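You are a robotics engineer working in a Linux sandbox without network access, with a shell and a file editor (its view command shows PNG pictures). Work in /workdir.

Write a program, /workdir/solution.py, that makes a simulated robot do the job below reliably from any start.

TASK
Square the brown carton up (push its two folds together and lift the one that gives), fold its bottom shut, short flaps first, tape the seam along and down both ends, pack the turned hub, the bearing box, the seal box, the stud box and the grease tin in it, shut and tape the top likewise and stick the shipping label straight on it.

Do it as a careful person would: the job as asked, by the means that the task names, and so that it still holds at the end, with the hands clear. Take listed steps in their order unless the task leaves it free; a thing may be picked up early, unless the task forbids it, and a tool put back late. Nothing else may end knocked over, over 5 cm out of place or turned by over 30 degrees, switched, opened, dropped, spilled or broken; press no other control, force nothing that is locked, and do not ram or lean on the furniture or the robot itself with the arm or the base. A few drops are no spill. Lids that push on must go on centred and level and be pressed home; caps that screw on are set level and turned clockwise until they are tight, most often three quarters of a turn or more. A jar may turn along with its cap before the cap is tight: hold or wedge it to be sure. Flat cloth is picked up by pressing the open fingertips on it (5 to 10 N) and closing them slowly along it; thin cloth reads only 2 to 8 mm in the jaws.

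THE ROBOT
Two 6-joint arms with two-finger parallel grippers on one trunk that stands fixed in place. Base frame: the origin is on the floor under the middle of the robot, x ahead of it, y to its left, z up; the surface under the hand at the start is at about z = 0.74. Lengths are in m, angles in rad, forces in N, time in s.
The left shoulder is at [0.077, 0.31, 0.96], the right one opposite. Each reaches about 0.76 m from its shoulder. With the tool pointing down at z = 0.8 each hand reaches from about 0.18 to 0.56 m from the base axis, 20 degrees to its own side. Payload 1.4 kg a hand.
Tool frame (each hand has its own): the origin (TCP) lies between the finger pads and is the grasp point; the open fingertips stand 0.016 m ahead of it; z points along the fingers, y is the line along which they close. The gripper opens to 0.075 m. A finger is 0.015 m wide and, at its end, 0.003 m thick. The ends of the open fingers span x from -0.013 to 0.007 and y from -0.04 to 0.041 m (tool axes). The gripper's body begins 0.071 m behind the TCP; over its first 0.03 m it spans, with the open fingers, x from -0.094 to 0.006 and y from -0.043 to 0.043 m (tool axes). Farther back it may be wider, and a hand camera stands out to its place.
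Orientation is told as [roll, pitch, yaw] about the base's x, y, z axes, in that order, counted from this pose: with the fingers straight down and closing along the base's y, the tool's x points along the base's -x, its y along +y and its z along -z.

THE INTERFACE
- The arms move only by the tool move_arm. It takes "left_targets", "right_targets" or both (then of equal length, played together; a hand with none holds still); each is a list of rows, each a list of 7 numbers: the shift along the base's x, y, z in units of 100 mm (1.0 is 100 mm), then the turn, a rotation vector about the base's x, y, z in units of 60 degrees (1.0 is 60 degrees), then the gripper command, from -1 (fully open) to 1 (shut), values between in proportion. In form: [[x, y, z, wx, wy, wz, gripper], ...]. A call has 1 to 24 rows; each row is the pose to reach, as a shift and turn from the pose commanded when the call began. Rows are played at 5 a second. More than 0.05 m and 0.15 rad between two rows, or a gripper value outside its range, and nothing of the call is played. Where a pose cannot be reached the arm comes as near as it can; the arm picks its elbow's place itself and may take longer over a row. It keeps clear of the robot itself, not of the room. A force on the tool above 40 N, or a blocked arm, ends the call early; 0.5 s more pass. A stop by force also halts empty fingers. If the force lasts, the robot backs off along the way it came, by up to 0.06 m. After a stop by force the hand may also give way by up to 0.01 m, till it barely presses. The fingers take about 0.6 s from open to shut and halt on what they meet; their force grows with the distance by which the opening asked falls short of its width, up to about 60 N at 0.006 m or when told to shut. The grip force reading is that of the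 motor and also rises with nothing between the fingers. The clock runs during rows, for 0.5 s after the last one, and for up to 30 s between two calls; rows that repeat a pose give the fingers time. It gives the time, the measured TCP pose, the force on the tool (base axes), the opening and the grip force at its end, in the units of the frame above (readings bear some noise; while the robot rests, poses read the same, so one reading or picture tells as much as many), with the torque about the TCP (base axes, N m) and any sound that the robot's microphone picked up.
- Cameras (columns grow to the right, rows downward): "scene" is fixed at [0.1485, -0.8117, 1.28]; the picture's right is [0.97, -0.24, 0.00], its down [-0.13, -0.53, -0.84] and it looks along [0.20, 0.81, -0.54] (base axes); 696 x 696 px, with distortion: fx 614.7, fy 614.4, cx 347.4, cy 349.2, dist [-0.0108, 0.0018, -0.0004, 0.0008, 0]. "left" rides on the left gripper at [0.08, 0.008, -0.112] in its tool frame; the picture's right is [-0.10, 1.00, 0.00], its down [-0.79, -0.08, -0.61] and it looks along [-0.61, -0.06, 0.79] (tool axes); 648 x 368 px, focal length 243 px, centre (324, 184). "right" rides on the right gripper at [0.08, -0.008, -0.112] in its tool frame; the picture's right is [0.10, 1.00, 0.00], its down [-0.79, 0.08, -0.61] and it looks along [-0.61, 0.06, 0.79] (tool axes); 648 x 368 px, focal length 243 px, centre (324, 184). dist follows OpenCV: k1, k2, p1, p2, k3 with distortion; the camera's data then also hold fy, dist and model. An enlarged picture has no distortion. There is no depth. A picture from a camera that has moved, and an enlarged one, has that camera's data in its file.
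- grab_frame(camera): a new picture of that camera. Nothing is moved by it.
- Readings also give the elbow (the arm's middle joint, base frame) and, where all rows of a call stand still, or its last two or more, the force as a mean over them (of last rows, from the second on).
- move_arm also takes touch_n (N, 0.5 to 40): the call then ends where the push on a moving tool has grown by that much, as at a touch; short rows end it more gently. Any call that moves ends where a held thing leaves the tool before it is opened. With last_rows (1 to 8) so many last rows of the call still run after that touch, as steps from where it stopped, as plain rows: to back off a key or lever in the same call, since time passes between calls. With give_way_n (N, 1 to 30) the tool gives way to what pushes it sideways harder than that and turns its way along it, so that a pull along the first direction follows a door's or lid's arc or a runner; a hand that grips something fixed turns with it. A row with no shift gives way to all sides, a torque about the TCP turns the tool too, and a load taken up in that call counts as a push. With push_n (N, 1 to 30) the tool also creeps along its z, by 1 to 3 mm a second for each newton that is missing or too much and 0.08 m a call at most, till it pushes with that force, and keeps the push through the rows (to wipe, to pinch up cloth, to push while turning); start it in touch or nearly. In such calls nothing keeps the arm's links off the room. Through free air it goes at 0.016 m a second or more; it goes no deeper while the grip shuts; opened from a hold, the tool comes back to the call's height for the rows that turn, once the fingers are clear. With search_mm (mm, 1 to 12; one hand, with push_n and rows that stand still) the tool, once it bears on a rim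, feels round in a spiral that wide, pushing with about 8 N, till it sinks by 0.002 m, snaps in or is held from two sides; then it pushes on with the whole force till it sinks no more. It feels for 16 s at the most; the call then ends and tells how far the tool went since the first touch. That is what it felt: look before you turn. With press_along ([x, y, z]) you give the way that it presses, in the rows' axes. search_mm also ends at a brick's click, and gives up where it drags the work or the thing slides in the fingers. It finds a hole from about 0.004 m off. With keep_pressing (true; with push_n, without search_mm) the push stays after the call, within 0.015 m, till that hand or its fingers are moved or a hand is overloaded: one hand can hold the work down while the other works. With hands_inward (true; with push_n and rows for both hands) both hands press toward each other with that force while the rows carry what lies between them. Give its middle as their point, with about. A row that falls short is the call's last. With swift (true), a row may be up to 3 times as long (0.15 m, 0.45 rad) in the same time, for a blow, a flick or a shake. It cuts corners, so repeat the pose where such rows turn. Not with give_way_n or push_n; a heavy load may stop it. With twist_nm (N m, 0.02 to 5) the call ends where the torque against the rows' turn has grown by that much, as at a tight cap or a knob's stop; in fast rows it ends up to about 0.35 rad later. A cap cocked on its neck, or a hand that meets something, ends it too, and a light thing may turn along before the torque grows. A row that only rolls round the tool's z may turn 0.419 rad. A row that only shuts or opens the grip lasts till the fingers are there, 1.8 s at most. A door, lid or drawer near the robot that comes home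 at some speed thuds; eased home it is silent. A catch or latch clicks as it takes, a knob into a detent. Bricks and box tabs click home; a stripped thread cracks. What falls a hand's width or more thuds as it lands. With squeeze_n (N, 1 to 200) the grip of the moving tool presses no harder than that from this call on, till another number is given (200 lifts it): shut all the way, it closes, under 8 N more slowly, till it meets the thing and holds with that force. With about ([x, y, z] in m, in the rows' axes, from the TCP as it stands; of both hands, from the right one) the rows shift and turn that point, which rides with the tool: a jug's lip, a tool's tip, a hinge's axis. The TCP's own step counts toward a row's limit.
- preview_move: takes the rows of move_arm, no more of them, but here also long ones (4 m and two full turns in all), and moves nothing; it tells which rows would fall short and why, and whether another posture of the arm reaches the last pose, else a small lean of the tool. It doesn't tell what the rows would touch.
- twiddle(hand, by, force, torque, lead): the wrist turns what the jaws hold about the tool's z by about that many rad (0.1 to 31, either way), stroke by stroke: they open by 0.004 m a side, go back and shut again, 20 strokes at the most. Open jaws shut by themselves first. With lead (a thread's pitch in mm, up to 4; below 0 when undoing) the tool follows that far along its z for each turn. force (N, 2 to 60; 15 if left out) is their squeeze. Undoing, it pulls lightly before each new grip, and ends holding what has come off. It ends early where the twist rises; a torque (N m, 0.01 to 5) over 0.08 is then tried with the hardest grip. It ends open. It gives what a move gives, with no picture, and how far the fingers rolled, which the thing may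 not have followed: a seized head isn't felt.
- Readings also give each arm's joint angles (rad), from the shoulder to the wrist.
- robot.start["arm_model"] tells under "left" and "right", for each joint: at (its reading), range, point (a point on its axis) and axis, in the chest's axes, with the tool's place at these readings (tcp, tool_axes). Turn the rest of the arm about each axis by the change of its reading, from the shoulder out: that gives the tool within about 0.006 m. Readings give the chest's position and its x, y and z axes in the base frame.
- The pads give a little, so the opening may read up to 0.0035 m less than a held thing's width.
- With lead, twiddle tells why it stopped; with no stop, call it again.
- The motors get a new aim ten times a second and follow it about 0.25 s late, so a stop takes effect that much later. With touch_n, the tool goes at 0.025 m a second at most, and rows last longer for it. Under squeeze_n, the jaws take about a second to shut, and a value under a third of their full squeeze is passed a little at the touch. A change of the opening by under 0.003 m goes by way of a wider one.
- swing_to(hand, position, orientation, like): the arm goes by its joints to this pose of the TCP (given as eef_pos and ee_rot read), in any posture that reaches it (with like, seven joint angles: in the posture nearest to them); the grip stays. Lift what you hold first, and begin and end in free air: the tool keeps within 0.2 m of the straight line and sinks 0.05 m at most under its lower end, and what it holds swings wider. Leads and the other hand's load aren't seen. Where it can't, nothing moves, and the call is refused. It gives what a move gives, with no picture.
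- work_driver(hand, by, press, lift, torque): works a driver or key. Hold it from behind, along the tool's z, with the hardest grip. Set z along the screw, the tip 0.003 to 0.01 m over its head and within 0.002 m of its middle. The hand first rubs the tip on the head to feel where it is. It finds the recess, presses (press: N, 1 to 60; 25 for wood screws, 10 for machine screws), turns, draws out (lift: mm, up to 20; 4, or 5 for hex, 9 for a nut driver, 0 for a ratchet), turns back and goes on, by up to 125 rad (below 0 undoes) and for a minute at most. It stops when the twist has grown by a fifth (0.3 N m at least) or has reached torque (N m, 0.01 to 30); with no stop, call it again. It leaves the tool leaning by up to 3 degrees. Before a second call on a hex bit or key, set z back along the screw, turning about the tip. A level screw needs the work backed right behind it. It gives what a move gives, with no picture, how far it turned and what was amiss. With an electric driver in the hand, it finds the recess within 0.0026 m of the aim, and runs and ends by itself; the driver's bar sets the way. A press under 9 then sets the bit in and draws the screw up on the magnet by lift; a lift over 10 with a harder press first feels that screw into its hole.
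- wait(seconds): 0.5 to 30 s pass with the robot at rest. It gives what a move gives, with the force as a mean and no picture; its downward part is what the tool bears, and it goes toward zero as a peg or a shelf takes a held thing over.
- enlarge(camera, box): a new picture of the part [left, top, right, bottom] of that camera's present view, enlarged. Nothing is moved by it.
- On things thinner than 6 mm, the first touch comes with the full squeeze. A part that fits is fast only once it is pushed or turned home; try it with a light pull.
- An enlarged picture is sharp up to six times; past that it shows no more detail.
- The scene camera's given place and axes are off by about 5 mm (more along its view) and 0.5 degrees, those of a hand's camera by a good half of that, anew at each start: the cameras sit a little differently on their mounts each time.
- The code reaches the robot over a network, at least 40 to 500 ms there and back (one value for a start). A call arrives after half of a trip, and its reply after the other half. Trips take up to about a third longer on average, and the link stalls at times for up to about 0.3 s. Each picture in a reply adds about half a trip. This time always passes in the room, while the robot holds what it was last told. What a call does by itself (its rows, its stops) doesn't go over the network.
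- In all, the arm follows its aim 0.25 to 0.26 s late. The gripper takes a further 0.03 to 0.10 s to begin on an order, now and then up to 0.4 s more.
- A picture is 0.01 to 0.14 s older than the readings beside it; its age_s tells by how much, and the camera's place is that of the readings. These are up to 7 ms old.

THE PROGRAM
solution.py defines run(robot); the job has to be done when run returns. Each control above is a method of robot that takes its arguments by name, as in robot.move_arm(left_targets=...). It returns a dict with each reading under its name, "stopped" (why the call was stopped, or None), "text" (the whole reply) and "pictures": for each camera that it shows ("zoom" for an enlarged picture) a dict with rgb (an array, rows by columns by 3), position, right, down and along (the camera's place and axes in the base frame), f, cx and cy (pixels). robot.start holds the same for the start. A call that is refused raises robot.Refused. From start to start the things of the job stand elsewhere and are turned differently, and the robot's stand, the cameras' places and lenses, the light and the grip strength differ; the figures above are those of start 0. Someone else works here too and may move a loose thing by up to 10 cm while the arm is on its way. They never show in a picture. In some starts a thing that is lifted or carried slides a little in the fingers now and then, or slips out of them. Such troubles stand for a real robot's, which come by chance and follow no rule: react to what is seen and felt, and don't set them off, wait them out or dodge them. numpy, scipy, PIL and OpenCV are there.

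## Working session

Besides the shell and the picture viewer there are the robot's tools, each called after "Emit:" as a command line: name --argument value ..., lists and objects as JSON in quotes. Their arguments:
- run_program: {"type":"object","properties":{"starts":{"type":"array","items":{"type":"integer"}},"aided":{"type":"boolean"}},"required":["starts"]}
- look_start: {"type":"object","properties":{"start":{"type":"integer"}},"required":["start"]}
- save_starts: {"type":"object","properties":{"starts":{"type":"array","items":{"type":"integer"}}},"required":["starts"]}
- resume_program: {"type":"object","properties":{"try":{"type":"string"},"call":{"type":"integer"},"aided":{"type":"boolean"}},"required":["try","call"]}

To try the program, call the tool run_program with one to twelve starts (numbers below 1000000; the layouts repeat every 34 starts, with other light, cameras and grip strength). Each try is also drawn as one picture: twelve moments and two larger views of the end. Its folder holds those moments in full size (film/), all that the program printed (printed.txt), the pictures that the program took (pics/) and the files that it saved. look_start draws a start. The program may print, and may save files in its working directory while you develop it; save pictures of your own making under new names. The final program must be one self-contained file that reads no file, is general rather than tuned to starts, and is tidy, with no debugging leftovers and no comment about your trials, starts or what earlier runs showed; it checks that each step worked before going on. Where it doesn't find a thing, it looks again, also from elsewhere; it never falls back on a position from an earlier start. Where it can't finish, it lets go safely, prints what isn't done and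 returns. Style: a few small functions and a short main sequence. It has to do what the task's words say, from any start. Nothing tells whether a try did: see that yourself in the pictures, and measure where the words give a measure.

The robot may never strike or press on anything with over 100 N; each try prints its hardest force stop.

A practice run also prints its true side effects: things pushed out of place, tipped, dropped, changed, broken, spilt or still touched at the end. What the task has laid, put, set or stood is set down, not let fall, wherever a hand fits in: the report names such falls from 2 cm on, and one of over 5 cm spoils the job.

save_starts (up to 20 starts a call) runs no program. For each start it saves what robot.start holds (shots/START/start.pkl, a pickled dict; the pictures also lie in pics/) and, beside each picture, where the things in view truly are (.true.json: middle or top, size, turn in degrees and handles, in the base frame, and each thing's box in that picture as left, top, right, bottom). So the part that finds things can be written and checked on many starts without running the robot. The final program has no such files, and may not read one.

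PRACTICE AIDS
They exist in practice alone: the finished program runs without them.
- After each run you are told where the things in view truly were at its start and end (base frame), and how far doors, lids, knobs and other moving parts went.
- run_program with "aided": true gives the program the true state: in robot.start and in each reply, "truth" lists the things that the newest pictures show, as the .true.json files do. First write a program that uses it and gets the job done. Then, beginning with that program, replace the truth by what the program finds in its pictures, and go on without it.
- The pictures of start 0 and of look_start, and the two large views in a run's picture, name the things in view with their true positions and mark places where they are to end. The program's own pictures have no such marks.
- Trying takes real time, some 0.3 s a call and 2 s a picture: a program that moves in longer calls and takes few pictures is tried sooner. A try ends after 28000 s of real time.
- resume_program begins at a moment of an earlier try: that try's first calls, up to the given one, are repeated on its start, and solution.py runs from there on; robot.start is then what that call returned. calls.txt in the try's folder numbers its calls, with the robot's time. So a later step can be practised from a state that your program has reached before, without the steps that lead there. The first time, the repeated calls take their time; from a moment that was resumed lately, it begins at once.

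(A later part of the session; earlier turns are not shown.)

```bash
cd /workdir; cat dev/core.py dev/rig.py
```

```text
from collections import namedtuple
from contextlib import suppress
from copy import copy

import numpy as np
import cv2
from scipy.ndimage import map_coordinates, uniform_filter1d
from scipy.sparse.csgraph import shortest_path
from scipy.spatial import ConvexHull
from scipy.spatial.transform import Rotation as Rot

TABLE = 0.74
DOWN = np.diag([-1.0, 1.0, -1.0])
X, Y, Z = np.eye(3)
OPEN, SHUT = -1.0, 1.0
FINGERTIP, WRIST, NO_LOAD = 0.016 * Z, 0.0437 * X + 0.1665 * Z, (0.0, np.zeros(3))
Aim = namedtuple('Aim', 'at R grip push', defaults=(None, None, None, np.zeros(3)))
Block = namedtuple('Block', 'at R half')
GRID = np.mgrid[-1:1:7j, -1:1:5j, -1:1:3j].reshape(3, -1).T
STIFFNESS, MOST_GIVE = np.array([80.0, 80.0, 80.0, 10.0, 10.0, 10.0]), 0.095


def vec(*a):
    return np.array(a, float)


def unit(v):
    return np.asarray(v, float) / np.linalg.norm(v)


def turn(axis, degrees):
    return Rot.from_rotvec(unit(axis) * np.radians(degrees)).as_matrix()


def rotvec(matrix):
    return Rot.from_matrix(matrix).as_rotvec()


def facing(heading, lean, roll=0.0):
    """Tool axes: fingers leaning from straight down toward a heading, rolled about themselves (degrees)."""
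    return turn(Z, heading) @ turn(Y, -lean) @ turn(Z, roll) @ DOWN


def heading(v):
    return np.degrees(np.arctan2(v[1], v[0]))


def sincos(degrees):
    return np.sin(np.radians(degrees)), np.cos(np.radians(degrees))


def gap(balls, blocks):
    """The least distance between balls (x, y, z, radius) and blocks; less than zero where they overlap."""
    at, R, half = map(np.array, zip(*blocks))
    beyond = np.abs((balls[:, :3] - at[:, None]) @ R) - half[:, None]
    return float((np.linalg.norm(np.maximum(beyond, 0), axis=2) + np.minimum(beyond.max(axis=2), 0) - balls[:, 3]).min())


def clearance(blocks, others):
    """The least distance between two sets of blocks."""
    dots = lambda some: np.pad(np.vstack([at + (GRID * half) @ R.T for at, R, half in some]), ((0, 0), (0, 1)))
    return min(gap(dots(blocks), others), gap(dots(others), blocks))


def best_of(choices, ease, enough):
    """The first choice that is easy enough, or else the easiest; and its ease."""
    best, found = -np.inf, None
    for choice in choices:
        least = enough
        for value in ease(choice):
            least = min(least, value)
            if least <= best:
                break
        if least > best:
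            best, found = least, choice
        if best >= enough:
            break
    return found, best


class Spot:
    """A place on the table with a heading: u runs along it (a), v to its left (n), z up."""

    def __init__(self, at, degrees):
        self.at, self.heading, self.R = vec(at[0], at[1], TABLE), float(degrees), turn(Z, degrees)
        self.a, self.n = self.R[:, 0], self.R[:, 1]

    def __call__(self, u=0.0, v=0.0, z=0.0):
        return self.at + self.R @ (u, v, z)

    def block(self, size, u=0.0, v=0.0):
        return Block(self(u, v, size[2] / 2), self.R, vec(*size) / 2)

    def moved(self, u=0.0, v=0.0, degrees=0.0):
        return Spot(self(u, v), self.heading + degrees)

    def off(self, other):
        """How far apart two spots are, counting a turn by what it does 0.1 m from the middle."""
        return np.linalg.norm(self.at - other.at) + 0.1 * np.linalg.norm(self.a - other.a)

    def toward(self, other, share):
        return Spot(self.at + share * (other.at - self.at), self.heading + share * (other.heading - self.heading))


def jaws(width):
    """Gripper command for an opening in metres."""
    return float(np.clip(1 - 2 * width / 0.075, -1, 1))


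def hand_balls(width):
    """Balls that fill a hand, in its own axes; the last two are the fingertips."""
    body = [(-0.044, 0, -0.167, 0.038), (-0.044, 0, -0.125, 0.034), (0.08, 0, -0.112, 0.019), (0.035, 0, -0.112, 0.012)]
    body += [(x, y, -0.086, 0.02) for x in (-0.077, -0.044, -0.011) for y in (-0.026, 0.026)]
    fingers = ((-0.06, 0.01, -0.06, 0.015), (-0.012, 0.01, -0.055, 0.016), (-0.03, 0.005, -0.03, 0.011),
               (-0.005, 0.003, -0.02, 0.011), (-0.003, -0.003, 0.009, 0.007))
    return np.array(body + [(x, side * (width / 2 + out), z, r) for x, out, z, r in fingers for side in (1, -1)])


class Arm:
    """One arm: its readings, the pose last commanded and its kinematics."""

    def __init__(self, name, start):
        self.name = name
        model = start['arm_model'][name]
        real = [0, 1, 3, 4, 5, 6]
        chest, axes = vec(*start['chest position']), np.array(start['chest axes']).T
        self.zero = np.array(model['at'])[real]
        self.limits = np.array(model['range'])[real]
        self.points = np.array(model['point'])[real] @ axes.T + chest
        self.axes = np.array([unit(a) for a in np.array(model['axis'])[real] @ axes.T])
        self.home = (axes @ model['tcp'] + chest,
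                     Rot.from_matrix(axes @ np.array(model['tool_axes']).T).as_matrix())
        self.shoulder = vec(*self.points[0, :2], self.points[1, 2])
        self.offset, self.shift = np.zeros(6), np.zeros(3)
        self.read(start)
        self.tip, self.load, self.held, self.trim = FINGERTIP, NO_LOAD, np.zeros((0, 4)), np.zeros(6)
        self.reset(jaws(self.width))

    def read(self, reply):
        get = lambda key: np.array(reply[self.name + '_' + key], float)
        self.told = get('eef_pos'), Rot.from_euler('xyz', get('ee_rot')).as_matrix() @ DOWN
        self.force, self.width = get('force'), float(get('width'))
        self.q = get('joint angles')[[0, 1, 3, 4, 5, 6]]
        self.p, self.R = self.turned(self.told[0] + self.shift, self.told[1], self.q, self.offset)

    def chain(self, q):
        """Tool pose, and each joint's point and axis, at these joint angles."""
        R, t, points, axes = np.eye(3), np.zeros(3), [], []
        for point, axis, angle in zip(self.points, self.axes, q - self.zero):
            points.append(R @ point + t)
            axes.append(R @ axis)
            step = cv2.Rodrigues(axis * angle)[0]
            t = t + R @ (point - step @ point)
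            R = R @ step
        return R @ self.home[0] + t, R @ self.home[1], np.array(points), np.array(axes)

    @property
    def ends(self):
        """The true angles at which the joints' readings reach their limits."""
        return self.limits + self.offset[:, None]

    def levers(self, q):
        """How the tool shifts and turns with each joint."""
        p, _, points, axes = self.chain(q)
        return np.cross(axes, p - points).T, axes.T

    def turned(self, p, R, q, by):
        """A pose near the joint angles q, after the joints have turned by so much."""
        (here, faced), (there, turned) = self.chain(q)[:2], self.chain(q + by)[:2]
        return p + there - here, turned @ faced.T @ R

    def solve(self, p, R):
        """Joint angles for a pose, and how far (rad) the nearest joint stays from its end."""
        x, z = R[:, 0], R[:, 2]
        wrist = p - R @ WRIST - self.shoulder
        swing = np.arctan2(wrist[1], wrist[0])
        out = vec(np.cos(swing), np.sin(swing), 0)
        pitch = np.arctan2(-z[2], z @ out)
        far, high = wrist @ out - 0.0738 * np.cos(pitch) - 0.02, wrist[2] + 0.0738 * np.sin(pitch)
        stretch = (far ** 2 + high ** 2 - 0.264 ** 2 - 0.2522 ** 2) / (2 * 0.264 * 0.2522)
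        bend = np.arccos(np.clip(stretch, -1, 1))
        upper = np.arctan2(high, far) + np.arctan2(0.2522 * np.sin(bend), 0.264 + 0.2522 * np.cos(bend))
        side = np.sin(pitch) * out + np.cos(pitch) * Z
        mirror = np.sign(self.axes[0, 2])
        q = vec(mirror * swing, np.pi / 2 - upper, bend + 0.2402, pitch + upper - bend - 0.2402,
                np.pi / 2 - mirror * np.arcsin(np.clip(z @ np.cross(Z, out), -1, 1)),
                mirror * np.arctan2(np.cross(x, side) @ z, -side @ x))
        room = min((q - self.ends[:, 0]).min(), (self.ends[:, 1] - q).min(), bend - self.offset[2] - 0.15)
        return q, float(room if stretch < 1 else 1 - stretch - 0.15)

    def balls(self, q, grip):
        """Balls that fill the arm and what it holds; the last two are the fingertips."""
        p, R, points, _ = self.chain(q)
        wrist = p - R @ WRIST
        links = np.vstack([np.linspace(points[2], points[3], 5), (points[3] + points[4]) / 2, wrist + 0.065 * unit(points[4] - wrist)])
        hand = np.vstack([self.held, hand_balls(0.0375 * (1 - grip))])
        return np.vstack([np.c_[links, [0.04] * 6 + [0.034]], np.c_[p + hand[:, :3] @ R.T, hand[:, 3]]])

    def body(self, q, grip):
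        """The same balls, with those of the upper arm before them."""
        points = self.chain(q)[2]
        return np.vstack([np.c_[np.linspace(points[1], points[2], 6)[:5], np.full(5, 0.04)], self.balls(q, grip)])

    def confined(self, q, margin=0.0):
        return np.clip(q, *(self.ends + (margin, -margin)).T)

    def reachable(self, aim):
        """The aim with the tool turned as little as it takes to bring it within reach."""
        R = aim.R
        for _ in range(40):
            p = aim.at - R @ self.tip
            q, room = self.solve(p, R)
            if room >= 0.03:
                break
            if q[2] - self.offset[2] < 0.43:
                R = turn(np.cross(R[:, 2], aim.at - self.shoulder), 2) @ R
            else:
                R = self.chain(self.confined(q, 0.035))[1]
        return aim._replace(R=R)

    def tool(self, aim):
        """The tool's pose for an aim of the working tip."""
        return aim.at - aim.R @ self.tip, aim.R

    def command(self, aim):
        """The pose to command for an aim, allowing for the joints' offsets and how they give under load and push."""
        p, R = self.tool(aim)
        q = self.confined(self.solve(p, R)[0])
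        points, axes = self.chain(q)[2:]
        loads = ((self.load[0] * Z, p + R @ self.load[1]), (aim.push, aim.at))
        give = sum(np.cross(axes, at - points) @ force for force, at in loads) / STIFFNESS
        give = give / max(np.linalg.norm(give @ np.cross(axes, p - points)) / MOST_GIVE, 1)
        p, R = self.turned(p, R, q, self.confined(q + give, 0.015) - self.offset - q)
        return p - self.shift + self.trim[:3], Rot.from_rotvec(self.trim[3:]).as_matrix() @ R

    def work_with(self, tip, load=NO_LOAD, held=()):
        """From now on aims place this point of the tool; load is a weight and where it hangs, held its balls."""
        self.aim = self.aim._replace(at=self.aim.at + self.aim.R @ (tip - self.tip))
        self.tip, self.load, self.held = tip, load, np.reshape(held, (-1, 4))

    def reset(self, grip):
        self.aim, self.sent = Aim(self.at, self.R, grip), self.told

    @property
    def at(self):
        return self.p + self.R @ self.tip


class Camera:
    """A picture with the place of the camera that took it."""

    def __init__(self, picture):
        self.rgb = np.asarray(picture['rgb'])
        self.at = np.array(picture['position'], float)
        axes = np.array([picture[k] for k in ('right', 'down', 'along')], float).T
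        self.R = Rot.from_matrix(axes).as_matrix()
        self.K = np.array([[picture['f'], 0, picture['cx']],
                           [0, picture.get('fy', picture['f']), picture['cy']], [0, 0, 1.0]])
        self.dist = np.array(picture.get('dist', np.zeros(5)), float)

    def project(self, points):
        points = np.asarray(points, float)
        c = (points.reshape(-1, 3) - self.at) @ self.R
        x, y = (c[:, :2] / np.maximum(c[:, 2:], 1e-4)).T
        k1, k2, p1, p2, k3 = self.dist
        r2 = np.minimum(x * x + y * y, 4.0)
        gain = 1 + r2 * (k1 + r2 * (k2 + r2 * k3))
        u = x * gain + 2 * p1 * x * y + p2 * (r2 + 2 * x * x)
        v = y * gain + p1 * (r2 + 2 * y * y) + 2 * p2 * x * y
        uv = np.c_[u, v] * np.diag(self.K)[:2] + self.K[:2, 2] - 0.5
        return uv.reshape(points.shape[:-1] + (2,))

    def rays(self, pixels):
        pixels = np.asarray(pixels, float).reshape(-1, 1, 2) + 0.5
        flat = cv2.undistortPoints(pixels, self.K, self.dist).reshape(-1, 2)
        return np.c_[flat, np.ones(len(flat))] @ self.R.T

    def on_plane(self, pixels, z):
        rays = self.rays(pixels)
        return self.at + rays * ((z - self.at[2]) / rays[:, 2])[:, None]
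class Stuck(Exception):
    """A step that cannot be done."""


class Upset(Stuck):
    """A step that went amiss and may be tried again."""


def blend(a, b, share):
    """The aim that share of the way from aim a to aim b."""
    R = Rot.from_rotvec(share * rotvec(b.R @ a.R.T)).as_matrix() @ a.R
    return Aim(a.at + share * (b.at - a.at), R, b.grip, a.push + share * (b.push - a.push))


def after(last, aim):
    """An aim in which what was left out stays as it was."""
    return Aim(*(old if new is None else new for old, new in zip(last, aim)))


def steps_between(a, b, speed, spin):
    """How many rows it takes from one pose to another."""
    return int(np.ceil(5 * max(np.linalg.norm(b[0] - a[0]) / speed,
                               np.linalg.norm(rotvec(b[1] @ a[1].T)) / spin, 0.01)))


class Rig:
    """Both arms and the cameras."""

    def __init__(self, robot):
        self.robot = robot
        self.left, self.right = Arm('left', robot.start), Arm('right', robot.start)
        self.arms = (self.left, self.right)
        self.reply, self.eyes, self.goods, self.grasp, self.gun_home = robot.start, Eyes(robot, self.arms), {}, None, None
        self.blocks = {'table': Block(vec(0.6, 0, TABLE - 0.1), np.eye(3), vec(0.4, 1, 0.1)),
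                       'bench': Block(vec(0, 0, 0.77), np.eye(3), vec(0.165, 0.48, 0.1))}

    def note(self, reply):
        self.reply = reply
        for arm in self.arms:
            arm.read(reply)
        return reply

    def play(self, aims, **options):
        """Play equally many aims for one or both arms as rows; a call that ends early is an upset."""
        rows, last = {arm: [] for arm in aims}, {arm: arm.sent for arm in aims}
        for step in zip(*aims.values()):
            step = [arm.reachable(aim) for arm, aim in zip(aims, step)]
            sent = {arm: arm.command(aim) for arm, aim in zip(aims, step)}
            count = max(steps_between(last[arm], sent[arm], 0.245, 0.74) for arm in aims)
            for arm, aim in zip(aims, step):
                ends = [Aim(*pose, aim.grip, aim.push) for pose in (last[arm], sent[arm])]
                rows[arm] += [(blend(*ends, (k + 1) / count), aim) for k in range(count)]
            last = sent
        for first in range(0, len(rows[arm]), 24):
            targets = {arm.name + '_targets': [
                [*((row.at - arm.sent[0]) * 10).tolist(), *(rotvec(row.R @ arm.sent[1].T) / np.radians(60)).tolist(),
                 row.grip] for row, _ in part[first:first + 24]] for arm, part in rows.items()}
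            reply = self.note(self.robot.move_arm(**targets, **options))
            for arm, part in rows.items():
                row, arm.aim = part[first:first + 24][-1]
                arm.sent = row[:2]
                self.trace(arm, reply)  # DEV
            trouble = reply['stopped'] or next((key for key in reply if 'out of reach' in key or 'leant on' in key), None)
            if trouble:
                for arm in rows:
                    self.relax(arm)
                raise Upset(trouble)

    def relax(self, arm):
        """Command an arm to stand where it is, so that the next rows start from a known pose."""
        with suppress(self.robot.Refused):
            angles = Rot.from_matrix(arm.told[1] @ DOWN).as_euler('xyz')
            told = arm.told
            self.note(self.robot.swing_to(hand=arm.name, position=arm.told[0].tolist(), orientation=angles.tolist(),
                                          like=np.insert(arm.q, 2, 0).tolist()))
        arm.reset(arm.aim.grip)
        arm.sent, arm.trim = told, np.zeros(6)
        self.trace(arm, self.reply)  # DEV

    def follow(self, paths, speed=0.2, spin=0.7, hold=0, **options):
        """Move arms together in straight lines through equally many aims each."""
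        aims = {arm: [arm.aim] for arm in paths}
        for step in zip(*paths.values()):
            legs = {arm: (aims[arm][-1], after(aims[arm][-1], to)) for arm, to in zip(paths, step)}
            count = max(steps_between(arm.command(a), arm.command(b), speed, spin) for arm, (a, b) in legs.items())
            for arm, (a, b) in legs.items():
                aims[arm] += [blend(a, b, (k + 1) / count) for k in range(count)]
        self.play({arm: part[1:] + part[-1:] * hold for arm, part in aims.items()}, **options)

    def others(self, but=()):
        return [block for name, block in self.blocks.items() if name not in but]

    def ease(self, arm, aim, blocks):
        """How freely an arm stands at an aim: the room of its joints (rad) or of its body (dm), whichever is less."""
        q, room = arm.solve(*arm.tool(aim))
        if room < 0:
            return room
        sent = arm.solve(*arm.command(aim))[0] if aim.push.any() else q - arm.offset
        return min(room, 10 * gap(arm.balls(q, aim.grip)[:-2], blocks), 10 * gap(arm.balls(sent, aim.grip), [self.blocks['bench']]))

    def easiest(self, arm, styles, aims, blocks, enough):
        """Of several styles, each of which gives some aims, the first easy enough or else the easiest; and its ease."""
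        return best_of(styles, lambda style: (self.ease(arm, aim, blocks) for aim in aims(style)), enough)

    def partner(self, arm, margin=0.0):
        """Blocks that fill the other arm."""
        other = self.arms[arm is self.left]
        balls = other.body(other.q, SHUT)[1:len(other.held) + 22:2]
        return [Block(ball[:3], np.eye(3), np.full(3, ball[3] + margin)) for ball in balls]

    def apart(self, *aims):
        """How far (dm) the two arms stay from each other at their aims."""
        left, right = (arm.body(arm.solve(*arm.tool(aim))[0], aim.grip) for arm, aim in zip(self.arms, aims))
        return 10 * (np.linalg.norm(left[:, None, :3] - right[:, :3], axis=2) - left[:, 3:] - right[:, 3]).min()

    def route(self, arm, goal, margin):
        """Joint angles that lead an arm round the known things and the other arm to a goal."""
        blocks = self.others() + self.partner(arm, margin)
        ends = (arm.aim, goal)
        vias = [arm.reachable(aim._replace(at=aim.at + up * Z - back * aim.R[:, 2]))
                for aim in ends for up, back in ((0.05, 0), (0.11, 0), (0.18, 0), (0.02, 0.06), (0.1, 0.08))]
        vias += [Aim(arm.shoulder + (x, y, 0.08), facing(np.degrees(np.arctan2(y, x)), 35))
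                 for x, y in ((0.36, 0), (0.3, -0.2), (0.3, 0.2))]
        nodes = np.array([arm.confined(arm.solve(*arm.tool(aim))[0], 0.03) for aim in (*ends, *vias)])
        room = lambda q: gap(arm.balls(q, goal.grip), blocks)
        need = np.minimum([room(q) - 0.003 for q in nodes[:2]], 0.025)
        cost = np.linalg.norm((nodes[:, None] - nodes) * (2, 2, 2, 1, 1, 0.5), axis=2) + 0.2
        tried = set()
        while True:
            before = shortest_path(cost, indices=1, return_predecessors=True)[1]
            way = [0]
            while way[-1] != 1:
                way.append(before[way[-1]])
            fresh = [leg for leg in zip(way, way[1:]) if leg not in tried]
            if not fresh:
                return nodes[way]
            for i, j in fresh:
                tried |= {(i, j), (j, i)}
                steps = np.linspace(nodes[i], nodes[j], int(cost[i, j] / 0.1) + 2)
                wanted = np.min([need[k] + 0.06 * np.linalg.norm(steps - nodes[k], axis=1) for k in (0, 1)], axis=0)
                lack = (np.minimum(wanted, 0.025) - [room(q) for q in steps]).max()
                cost[i, j] = cost[j, i] = cost[i, j] + 2000 * max(lack, 0)

    def travel(self, goals):
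        """Move arms through free air, one after the other and by their joints, which keeps the way within reach."""
        goals = {arm: arm.reachable(after(arm.aim, goal)) for arm, goal in goals.items()}
        crowded = lambda arm: -gap(arm.balls(arm.solve(*arm.tool(goals[arm]))[0], SHUT), self.partner(arm))
        for arm in sorted(goals, key=crowded):
            goal = goals[arm]
            for margin in (0.01, 0.04, 0.07):
                way = self.route(arm, goal, margin)
                poses = [arm.chain(q)[:2] for a, b in zip(way, way[1:])
                         for q in np.linspace(a, b, int(np.abs((b - a) * (1.4, 1.4, 1.4, 1, 1, 1)).max() / 0.13) + 2)[1:]]
                arm.trim = np.zeros(6)
                try:
                    self.play({arm: [Aim(p + R @ arm.tip, R, goal.grip) for p, R in poses[:-1]] + [goal]})
                    break
                except Upset as trouble:
                    if margin > 0.05 or 'out of reach' not in str(trouble):
                        raise

    def go(self, arm, at=None, R=None, grip=None, push=np.zeros(3), **options):
        self.follow({arm: [Aim(at, R, grip, push)]}, **options)

    def shift(self, arm, by, **options):
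        self.go(arm, arm.aim.at + by, **options)

    def steer(self, arm, *ways):
        """Allow, in the next moves, for how far an arm has strayed along directions in which nothing holds it."""
        arm.trim = arm.trim + 0.7 * np.r_[sum(((arm.aim.at - arm.at) @ way) * way for way in ways), np.zeros(3)]

    def settle(self, *arms, within=0.0015, tries=3):
        """Take out sag and friction, so that arms in free air stand where they were sent."""
        for done in range(tries):
            off = {arm: np.r_[arm.tool(arm.aim)[0] - arm.p, rotvec(arm.aim.R @ arm.R.T)] for arm in arms}
            off = {arm: error for arm, error in off.items()
                   if np.linalg.norm(error[:3]) > within or np.linalg.norm(error[3:]) > 0.025}
            if not off:
                return
            for arm, error in off.items():
                if done and np.linalg.norm(error[:3]) > 0.016:
                    raise Upset(f'the {arm.name} hand is held up')
                arm.trim = arm.trim + 0.8 * error
            self.play({arm: [arm.aim] for arm in off})
```

```bash
cd /workdir; cat dev/box.py
```

```text
def park(rig, *arms):
    homes = {arm: Aim(arm.shoulder + (0.3, 0.2 * arm.shoulder[1], 0.06), facing(0, 20), OPEN) for arm in arms}
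    rig.travel({arm: home for arm, home in homes.items() if np.linalg.norm(arm.at - home.at) > 0.03})


def arrive(rig, goals):
    """Bring the hands near the carton and make sure that it still stands where it stood."""
    before = rig.carton.spot
    rig.travel(goals)
    if see_carton(rig).spot.off(before) > 0.025:
        raise Upset('the carton has been moved')
    return rig.carton


def withdraw(rig):
    """Draw the hands back and up from whatever they touch; a hand that has lost its load counts as empty."""
    for arm in rig.arms:
        if not len(arm.held) or arm.load[0] and arm.width < 0.008:
            arm.work_with(FINGERTIP)
            rig.grasp = rig.grasp if arm is rig.left else None
        back = arm.at + 0.01 * Z - 0.04 * arm.R[:, 2] * (not len(arm.held))
        arm.trim = np.zeros(6)
        with suppress(Upset):
            if not len(arm.held) and arm.aim.grip == SHUT and arm.width > 0.004:
                rig.go(arm, arm.at, grip=jaws(arm.width + 0.02), hold=2)
            rig.follow({arm: [Aim(arm.at), Aim(back), Aim(back + 0.06 * Z)][:3 if arm.at[2] < TABLE + 0.27 else 1]}, speed=0.08)


def until(rig, task, done, step, tries=5):
    """Repeat a step till it has done its work."""
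    for _ in range(tries):
        if done():
            return
        try:
            step()
        except Upset as trouble:
            log('note', task, trouble)  # DEV
            withdraw(rig)
            see_carton(rig, rig.carton, *rig.carton.variants())
    if not done():
        raise Stuck(f'could not {task}')


def drag_holds(rig, flat, goal):
    """For each arm, where on the flat carton and how a fingertip can drag it; and how easy that is."""
    near, holds, least = rig.others(('table', 'carton', *GOODS)), {}, np.inf
    for arm, places in zip(rig.arms, (((-0.06, 0), (-0.085, -0.04), (-0.085, -0.09)), ((0.17, 0), (0.13, 0)))):
        styles = [(uv, facing(heading(flat.toward(goal, 0.5)(*uv) - arm.shoulder), lean)) for lean in (32, 42, 50) for uv in places]
        holds[arm], ease = rig.easiest(arm, styles, lambda s: [Aim(spot(*s[0], z), s[1], SHUT) for spot in (flat, goal) for z in (0.013, 0.06)], near, 0.2)
        least = min(least, ease)
    return holds, least


def drag_flat(rig, goal):
    """Slide the flat carton under two fingertips."""
    L, R = rig.arms
    flat = rig.carton.base
    holds = drag_holds(rig, flat, goal)[0]
    pull = lambda uv: 2.5 * (goal(*uv) - flat(*uv)) / max(np.linalg.norm(goal(*uv) - flat(*uv)), 0.02)
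    aims = lambda spot, z, press=0, drag=0: {
        arm: Aim(spot(*uv, z), faced, SHUT, drag * pull(uv) - press * Z) for arm, (uv, faced) in holds.items()}
    both = lambda steps, **how: rig.follow({arm: [step[arm] for step in steps] for arm in holds}, **how)
    flat = arrive(rig, aims(flat, 0.06)).base
    both([aims(flat, 0.03)])
    rig.settle(L, R)
    both([aims(flat, 0.013), aims(flat, 0.013, 6)], speed=0.06, hold=1)
    both([aims(flat.toward(goal, s), 0.013, 6, 1) for s in np.linspace(0, 1, 6)], speed=0.07, hold=1)
    for _ in range(2):
        for arm in holds:
            rig.steer(arm, X, Y)
        both([aims(goal, 0.013, 6, 1)], hold=1)
    both([aims(goal, 0.013, 6), aims(goal, 0.016), aims(goal, 0.07)], speed=0.1)
    see_carton(rig, flat_carton(goal), flat_carton(flat))


def opening_hands(rig, flat, gaping):
    """How the left hand is to pin the lip and the right one to lift the fold, and how easy that is."""
    L, R = rig.arms
    near = rig.others(('table', 'carton'))
    pins = [(lean, off) for off in (15, 25, 35, 45, 55) for lean in ((38, 34, 30, 42) if gaping else (28, 24, 33))]
    pin = lambda style: facing(flat.heading + 90 - style[1], style[0], -90)
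    hook = lambda lean: facing(flat.heading + 175, lean, -90)
    style, left = rig.easiest(L, pins, lambda s: [Aim(flat(0.018, -0.132, 0.02), pin(s), SHUT), Aim(flat(0.018, -0.105), pin(s), SHUT, -14 * Z)], near, 0.08)
    lean, right = rig.easiest(R, (38, 33, 28, 23), lambda s: [Aim(flat(u, -0.03, z), hook(s), jaws(0.04)) for u, z in ((0.3, 0), (0, 0.09))], near, 0.15)
    return pin(style), hook(lean), min(left, right)


def swing_open(rig):
    """Pin the lower flap with the left hand; the right pushes the right fold in and lifts it.

    Of a flat carton only a narrow lip can be pinned, so it is opened a little. Once it gapes, it is opened fully."""
    L, R = rig.arms
    flat, wall = rig.carton.base, rig.carton.wall
    gaping = wall > 5
    arc = lambda angle, r: hinge + r * (sincos(angle)[0] * Z + sincos(angle)[1] * flat.a)
    pin, hook, ease = opening_hands(rig, flat, gaping)
    log('hook', np.degrees(np.arccos(-hook[2, 2])).round(), 'pin', np.degrees(np.arccos(-pin[2, 2])).round(), heading(pin[:, 2]).round(), round(ease, 2))  # DEV
    R.work_with(FINGERTIP - 0.02 * Y)
    hinge = flat(0.105, -0.03)
    flat = arrive(rig, {L: Aim(flat(0.018, -0.132, 0.06), pin, SHUT), R: Aim(arc(max(wall - 25, 0), 0.175) + 0.07 * Z, hook, jaws(0.04))}).base
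    lip, hinge, n = flat(0.018, -0.132), flat(0.105, -0.03), flat.n
    fold = arc(max(wall - 25, 0), 0.175)
    rig.follow({L: [Aim(lip + 0.02 * Z)], R: [Aim(fold + 0.02 * Z)]}, speed=0.1)
    rig.settle(L, R)
    if gaping:
        lip[2], hinge[2] = rig.floors
        rig.follow({L: [Aim(lip + 0.012 * Z), Aim(lip + 0.028 * n + 0.01 * Z)], R: [Aim(arc(max(wall - 25, 2), 0.175))] * 2}, speed=0.05)
        rig.settle(L, within=0.002)
        hold = lip + 0.03 * n + 0.002 * Z
        rig.go(L, hold, push=-14 * Z, speed=0.03, spin=0.15, hold=1)
    else:
        rig.follow({L: [Aim(lip, push=-2 * Z)], R: [Aim(fold, push=-2 * Z)]}, speed=0.03, hold=1)
        lip[2], hinge[2] = rig.floors = L.at[2], R.at[2]
        rig.follow({L: [Aim(lip + 0.02 * Z), Aim(lip + 0.005 * Z)], R: [Aim(arc(0, 0.175) + 0.025 * Z)] * 2}, speed=0.04)
        rig.settle(L, within=0.001)
        hold = lip + 0.028 * n + 0.002 * Z
        rig.follow({L: [Aim(lip + 0.016 * n + 0.005 * Z), Aim(lip + 0.028 * n, push=n - 3 * Z), Aim(hold, push=n - 13 * Z)]},
                   speed=0.03, spin=0.15, hold=1)
    log('lip height', 1000 * (L.at[2] - lip[2]), rig.floors)  # DEV
    flat = see_carton(rig).base
    hinge = flat(0.105, -0.03, hinge[2] - TABLE)
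    inward = unit((L.at - arc(0, 0.15)) * (1, 1, 0))
    if gaping:
        steps = [(max(wall - 25, 2), 0.165, 0)] + [(angle, 0.139, 2) for angle in np.arange(max(wall - 10, 4), 66, 5)]
        steps += [(angle, 0.135, 3) for angle in range(70, 141, 10)]
        rig.follow({L: [Aim(hold, push=-14 * Z - 0.7 * push * inward) for _, _, push in steps],
                    R: [Aim(arc(angle, r), push=push * inward) for angle, r, push in steps]}, speed=0.06, hold=1)
        shot(rig, 'max', flat(0, 0, .05))  # DEV
        rig.robot.wait(seconds=5)
        back = [arc(angle, 0.135) for angle in range(130, 69, -10)] + [arc(60, 0.15), arc(60, 0.17), arc(60, 0.2)]
    else:
        rig.follow({R: [Aim(arc(0, 0.17) + 0.02 * Z), Aim(arc(0, 0.17), push=-Z),
                        Aim(arc(0, 0.143), push=3 * inward - Z)]}, speed=0.04, hold=1)
        hinge = R.at - 0.148 * flat.a
        rig.follow({R: [Aim(arc(angle, 0.145), push=2.5 * inward) for angle in range(5, 36, 5)]}, speed=0.03, hold=5)
        shot(rig, 'gape', flat(0, 0, .05))  # DEV
        back = [arc(15, 0.148), arc(8, 0.165), arc(15, 0.18)]
    rig.follow({R: [Aim(at) for at in back], L: [Aim(hold, push=-13 * Z)] * len(back)}, speed=0.08)
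    rig.follow({L: [Aim(L.at + 0.006 * Z - 0.003 * n), Aim(lip + 0.02 * Z), Aim(lip + 0.06 * Z)]}, speed=0.08)
    R.work_with(FINGERTIP)
    see_carton(rig, *map(rig.carton.opened, (75, 45, 15) if gaping else (12, 2)))


def square(rig):
    def step():
        if rig.carton.wall <= 5 and rig.carton.base.off(rig.opening) > 0.02:
            drag_flat(rig, rig.opening)
        else:
            swing_open(rig)
    until(rig, 'square the carton up', lambda: rig.carton.wall > 62, step, 9)


class Carry:
    """A way to clamp the carton's end walls, lift it, roll it about its length and set it down as the goal shows.

    The left hand's two fingertips turn the carton; the right hand's tip is the pivot."""

    def __init__(self, rig, carton, goal):
        self.carton, self.goal, self.roll = carton, goal, 90 * (carton.standing != goal.standing)
        marks = [(0, 0.035), (1, 0.035)] + [(share, 0) for share in np.linspace(0, 1, 7)]
        middle = (carton.spot.heading + goal.spot.heading) / 2 + 180
        spins = sorted(range(-105, 121, 15), key=lambda spin: abs(spin - self.roll))
        styles = ([(0, lean, spin) for spin in spins for lean in (65, 75, 55, 88)],
                  [(middle - off, lean, spin) for off in (0, 15, 30, 45, 60) for lean in (60, 50, 70) for spin in (0, -45, 45, -90, 90)])
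        near = [rig.others(['carton']) + [Block(spot(0, 0, z), spot.R, vec(0.098, 0.14, 0.14))]
                for spot, _, z in (self.place(share) for share, _ in marks)]
        self.styles, self.ease = {}, np.inf
        for arm, choices in zip(rig.arms, styles):
            eases = lambda style: (rig.ease(arm, self.aim(arm, style, *mark), blocks) for mark, blocks in zip(marks, near))
            self.styles[arm], ease = best_of(choices, eases, 0.15)
            self.ease = min(self.ease, ease)

    def place(self, share):
        done = np.clip(1.5 * share - 0.25, 0, 1)
        sine, cosine = sincos(self.roll * done)
        height = self.carton.middle * cosine + self.goal.middle * sine + (0.025 if self.roll else 0.012) * min(1, 6 * share, 6 - 6 * share)
        return self.carton.spot.toward(self.goal.spot, done), self.roll * done, height

    def aim(self, arm, style, share, away=0.0, press=0.0):
        spot, turned, z = self.place(share)
        if arm.name == 'left':
            faced = turn(spot.a, style[2] - turned) @ facing(spot.heading, style[1])
            return Aim(spot(-LONG / 2 - away, 0, z), faced, jaws(0.06), press * spot.a)
        return Aim(spot(LONG / 2 + away, 0, z), facing(*style), SHUT, -press * spot.a)


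def carry(rig, goal):
    way, force = Carry(rig, rig.carton, goal), 4.5 if rig.goods else 7
    log('carry', list(way.styles.values()), '%.2f' % way.ease)  # DEV
    both = lambda steps, **how: rig.follow({arm: [way.aim(arm, style, *s) for s in steps] for arm, style in way.styles.items()}, **how)
    way.carton = arrive(rig, {arm: way.aim(arm, style, 0, 0.035) for arm, style in way.styles.items()})
    both([(0, 0.02)])
    rig.settle(*rig.arms)
    both([(0, 0.002), (0, 0, force)], speed=0.04, hold=1)
    try:
        both([(share, 0, force) for share in np.linspace(0, 1, 19)[1:]], speed=0.1, spin=0.5, hold=1)
        shot(rig, 'down', goal.spot(0, 0, .1))  # DEV
        both([(1, 0.002), (1, 0.035)], speed=0.05)
    except Upset as trouble:
        log('note carry', trouble)  # DEV
        withdraw(rig)
    see_carton(rig, goal, way.carton)


def bring(rig, station):
    """Have the standing carton at a station, its walls square."""
    there = lambda: rig.carton.spot.off(station) < 0.03 and abs(rig.carton.wall - 90) < 7
    until(rig, 'move the carton', there, lambda: carry(rig, rig.carton._replace(spot=station, wall=90)), 3)


def roll_over(rig, station):
    """Give the carton a quarter turn about its length, so that the side toward the robot comes up."""
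    was = rig.carton.standing
    until(rig, 'turn the carton over', lambda: rig.carton.standing != was, lambda: carry(rig, rig.carton.rolled(station)), 3)


def flap_tip(hinge, out, angle, lever):
    """A point on a flap that is folded inward by an angle."""
    sine, cosine = sincos(angle)
    return hinge + lever * (cosine * Z - sine * out)


def short_aim(carton, arm, style, angle, effort=0.85, lever=0.06):
    """The aim for a fingertip on a short flap at an angle; it pushes inward, or outward if the effort is negative."""
    out, (sine, cosine) = carton.spot.a * (-1 if arm.name == 'left' else 1), sincos(angle)
    force = effort * (angle * effort >= 0) * min(2.5 + 0.058 * abs(angle), 7)
    faced = facing(heading(-out) + style[0], np.interp(angle, (0, 135), (style[1], 30)) if effort >= 0 else style[1] - 18, style[2])
    return Aim(flap_tip(carton.spot(0, 0.008, carton.rim) + 0.107 * out, out, angle, lever), faced, SHUT, -force * (cosine * out + sine * Z))


def short_styles(rig, carton, poses=((-25,), (30,), (70,), (140,))):
    near = rig.others(['carton']) + [carton.spot.block((LONG - 0.01, WIDE - 0.01, carton.rim - 0.05))]
    return {arm: rig.easiest(arm, [(off, lean, roll) for off in offs for lean in (55, 45, 35) for roll in (0, -20, 20)],
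                             lambda style: [short_aim(carton, arm, style, *pose) for pose in poses], near, 0.06)
            for arm, offs in zip(rig.arms, ((0, 10, 20), (0, -10, -20, -30, -40)))}


def work_short(rig, start, ready, bend, dwell, leave, outcomes):
    """Bend both short flaps at once, so that the pushes cancel, and keep them bent for a while."""
    styles = short_styles(rig, rig.carton, [ready] + bend[::2])
    log('fold', list(styles.values()))  # DEV
    aims = lambda pose: {arm: short_aim(rig.carton, arm, style, *pose) for arm, (style, _) in styles.items()}
    both = lambda poses, **how: rig.follow({arm: [aims(pose)[arm] for pose in poses] for arm in rig.arms}, **how)
    arrive(rig, aims(start))
    both([ready], speed=0.12)
    rig.settle(*rig.arms)
    both(bend, speed=0.06, spin=0.3, hold=1)
    rig.robot.wait(seconds=dwell)
    shot(rig, 'max', rig.carton.spot(0, 0, .1))  # DEV
    both(leave, speed=0.1)
    see_carton(rig, *(rig.carton.bent((1, 3), angle) for angle in outcomes))


def fold_short(rig):
    """The short flaps spring back, so they are folded well past level."""
    bring(rig, rig.folding)
    first = min(rig.carton.flaps[1], rig.carton.flaps[3], 0)
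    work_short(rig, (first - 15, 0, 0.11), (first - 25,), [(angle,) for angle in (*np.arange(first, 55, 15), 60, 80, 100, 120, 140)],
               6, [(120, 0), (90, 0), (60, 0), (30, 0), (15, 0, 0.1)], (88, 60, 20))


def spread_short(rig):
    """Bend the short flaps outward, so that a hand fits in."""
    bring(rig, rig.folding)
    first, idle = max(rig.carton.flaps[1], rig.carton.flaps[3], 0), -1e-3
    work_short(rig, (first + 20, idle, 0.11), (first + 30, idle), [(angle, -0.6) for angle in np.linspace(first, -80, 6)],
               2, [(-50, idle), (-20, idle), (10, idle), (10, idle, 0.11)], (-35, -10))


def long_aim(hinge, out, style, angle, lever=0.06):
    aside = np.interp(angle, (50, 90), (0, 0.025)) * np.cross(Z, out)
    faced = facing(heading(-out) + style[0], np.interp(angle, (0, 70), (style[1], 42)), style[2])
    return Aim(flap_tip(hinge, out, angle, lever) + aside, faced, SHUT)


def long_styles(rig, carton):
    near = rig.others(['carton']) + [carton.spot.block((LONG - 0.01, WIDE - 0.01, carton.middle))]
    aims = lambda side: lambda style: [long_aim(carton.spot(0, 0.08 * side, carton.rim), side * carton.spot.n, style, angle) for angle in (-25, 30, 90)]
    styles = [(off, lean, roll) for off in (45, 55, 65, 35) for lean in (55, 45, 65) for roll in (0, -20, 20)]
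    return {arm: rig.easiest(arm, styles, aims(side), near, 0.06) for arm, side in zip(rig.arms, (1, -1))}


def fold_long(rig):
    """Crease the far flap while the right hand backs the carton, then the near one while the left holds it down."""
    L, R = rig.arms
    bring(rig, rig.taping)
    styles, box = long_styles(rig, rig.carton), rig.carton.spot
    log('fold', list(styles.values()))  # DEV
    n, outs = box.n, {L: box.n, R: -box.n}
    hinges_of = lambda carton: {arm: carton.spot(0, 0, carton.rim + 0.003) + 0.08 * out for arm, out in outs.items()}
    aim = lambda arm, *pose: long_aim(hinges[arm], outs[arm], styles[arm][0], *pose)
    backing = lambda *pose: aim(R, *pose)._replace(R=facing(box.heading + 110, 55))

    def fold(worker, helper, hold, give, angle):
        out, force, lever, start = outs[worker], 4.5, 0.055, hinges[worker] - (helper.at @ n) * n
        for _ in range(8):
            sine, cosine = sincos(angle)
            hinge = lambda: start + (helper.at @ n) * n - give * (0.3 + 0.7 * cosine) * out
            hinges[worker] = hinge()
            rig.follow({worker: [aim(worker, min(angle + 22, 90), lever)._replace(push=-force * (cosine * out + sine * Z))],
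                        helper: [hold._replace(push=hold.push + force * cosine * out)]}, speed=0.06, hold=1)
            reach = worker.at - hinge()
            before, angle = angle, max(np.degrees(np.arctan2(-reach @ out, reach[2])), 0)
            log('note %.0f %.0f r%.3f' % (angle, force, np.hypot(reach @ out, reach[2])))  # DEV
            if angle > 80:
                return
            force = min(force + (2 if angle < before + 10 else 0.8), 13)
            lever = np.clip(lever + 0.6 * (0.058 - np.hypot(reach @ out, reach[2])), 0.035, 0.068)

    hinges, (near, far) = hinges_of(rig.carton), np.clip(rig.carton.flaps[[0, 2]], 0, 55)
    hinges = hinges_of(arrive(rig, {L: aim(L, far - 15, 0.11), R: backing(-50, 0.05)}))
    rig.follow({L: [aim(L, far - 25)], R: [backing(-45, 0.035)]}, speed=0.12)
    rig.settle(L, R)
    sine, cosine = sincos(far)
    rig.follow({L: [aim(L, far, 0.055)._replace(push=-2 * (cosine * n + sine * Z))],
                R: [backing(near, 0.025)._replace(push=2 * cosine * n)]}, speed=0.05, hold=1)
    hinges[L] = hinges[L] + ((R.at - R.aim.at) @ n) * n
    fold(L, R, Aim(R.aim.at), 0.014, far)
    hinges[R] = hinges[L] - 0.16 * n
    pin = aim(L, 90)._replace(at=L.at, push=-(13 if rig.carton.flaps[4] > 45 else 10) * Z)
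    rig.follow({L: [pin] * 2, R: [backing(-40, 0.045), aim(R, near - 15)]}, speed=0.08)
    fold(R, L, pin, 0.006, near)
    rig.robot.wait(seconds=4)
    shot(rig, 'folded', box(0, 0, .15), .35)  # DEV
    rig.follow({arm: [aim(arm, *pose) for pose in ((75,), (50,), (20, 0.1))] for arm in rig.arms}, speed=0.1)
    see_carton(rig, *(rig.carton.bent((0, 2), angles) for angles in ((50, 50), (10, 50), (10, 10))))


def fold_shorts(rig):
    until(rig, 'fold the short flaps', lambda: min(rig.carton.flaps[[1, 3]]) > 79, lambda: fold_short(rig), 4)


def fold_longs(rig):
    until(rig, 'fold the long flaps', lambda: min(rig.carton.flaps[[0, 2]]) > 41, lambda: fold_long(rig), 4)
```

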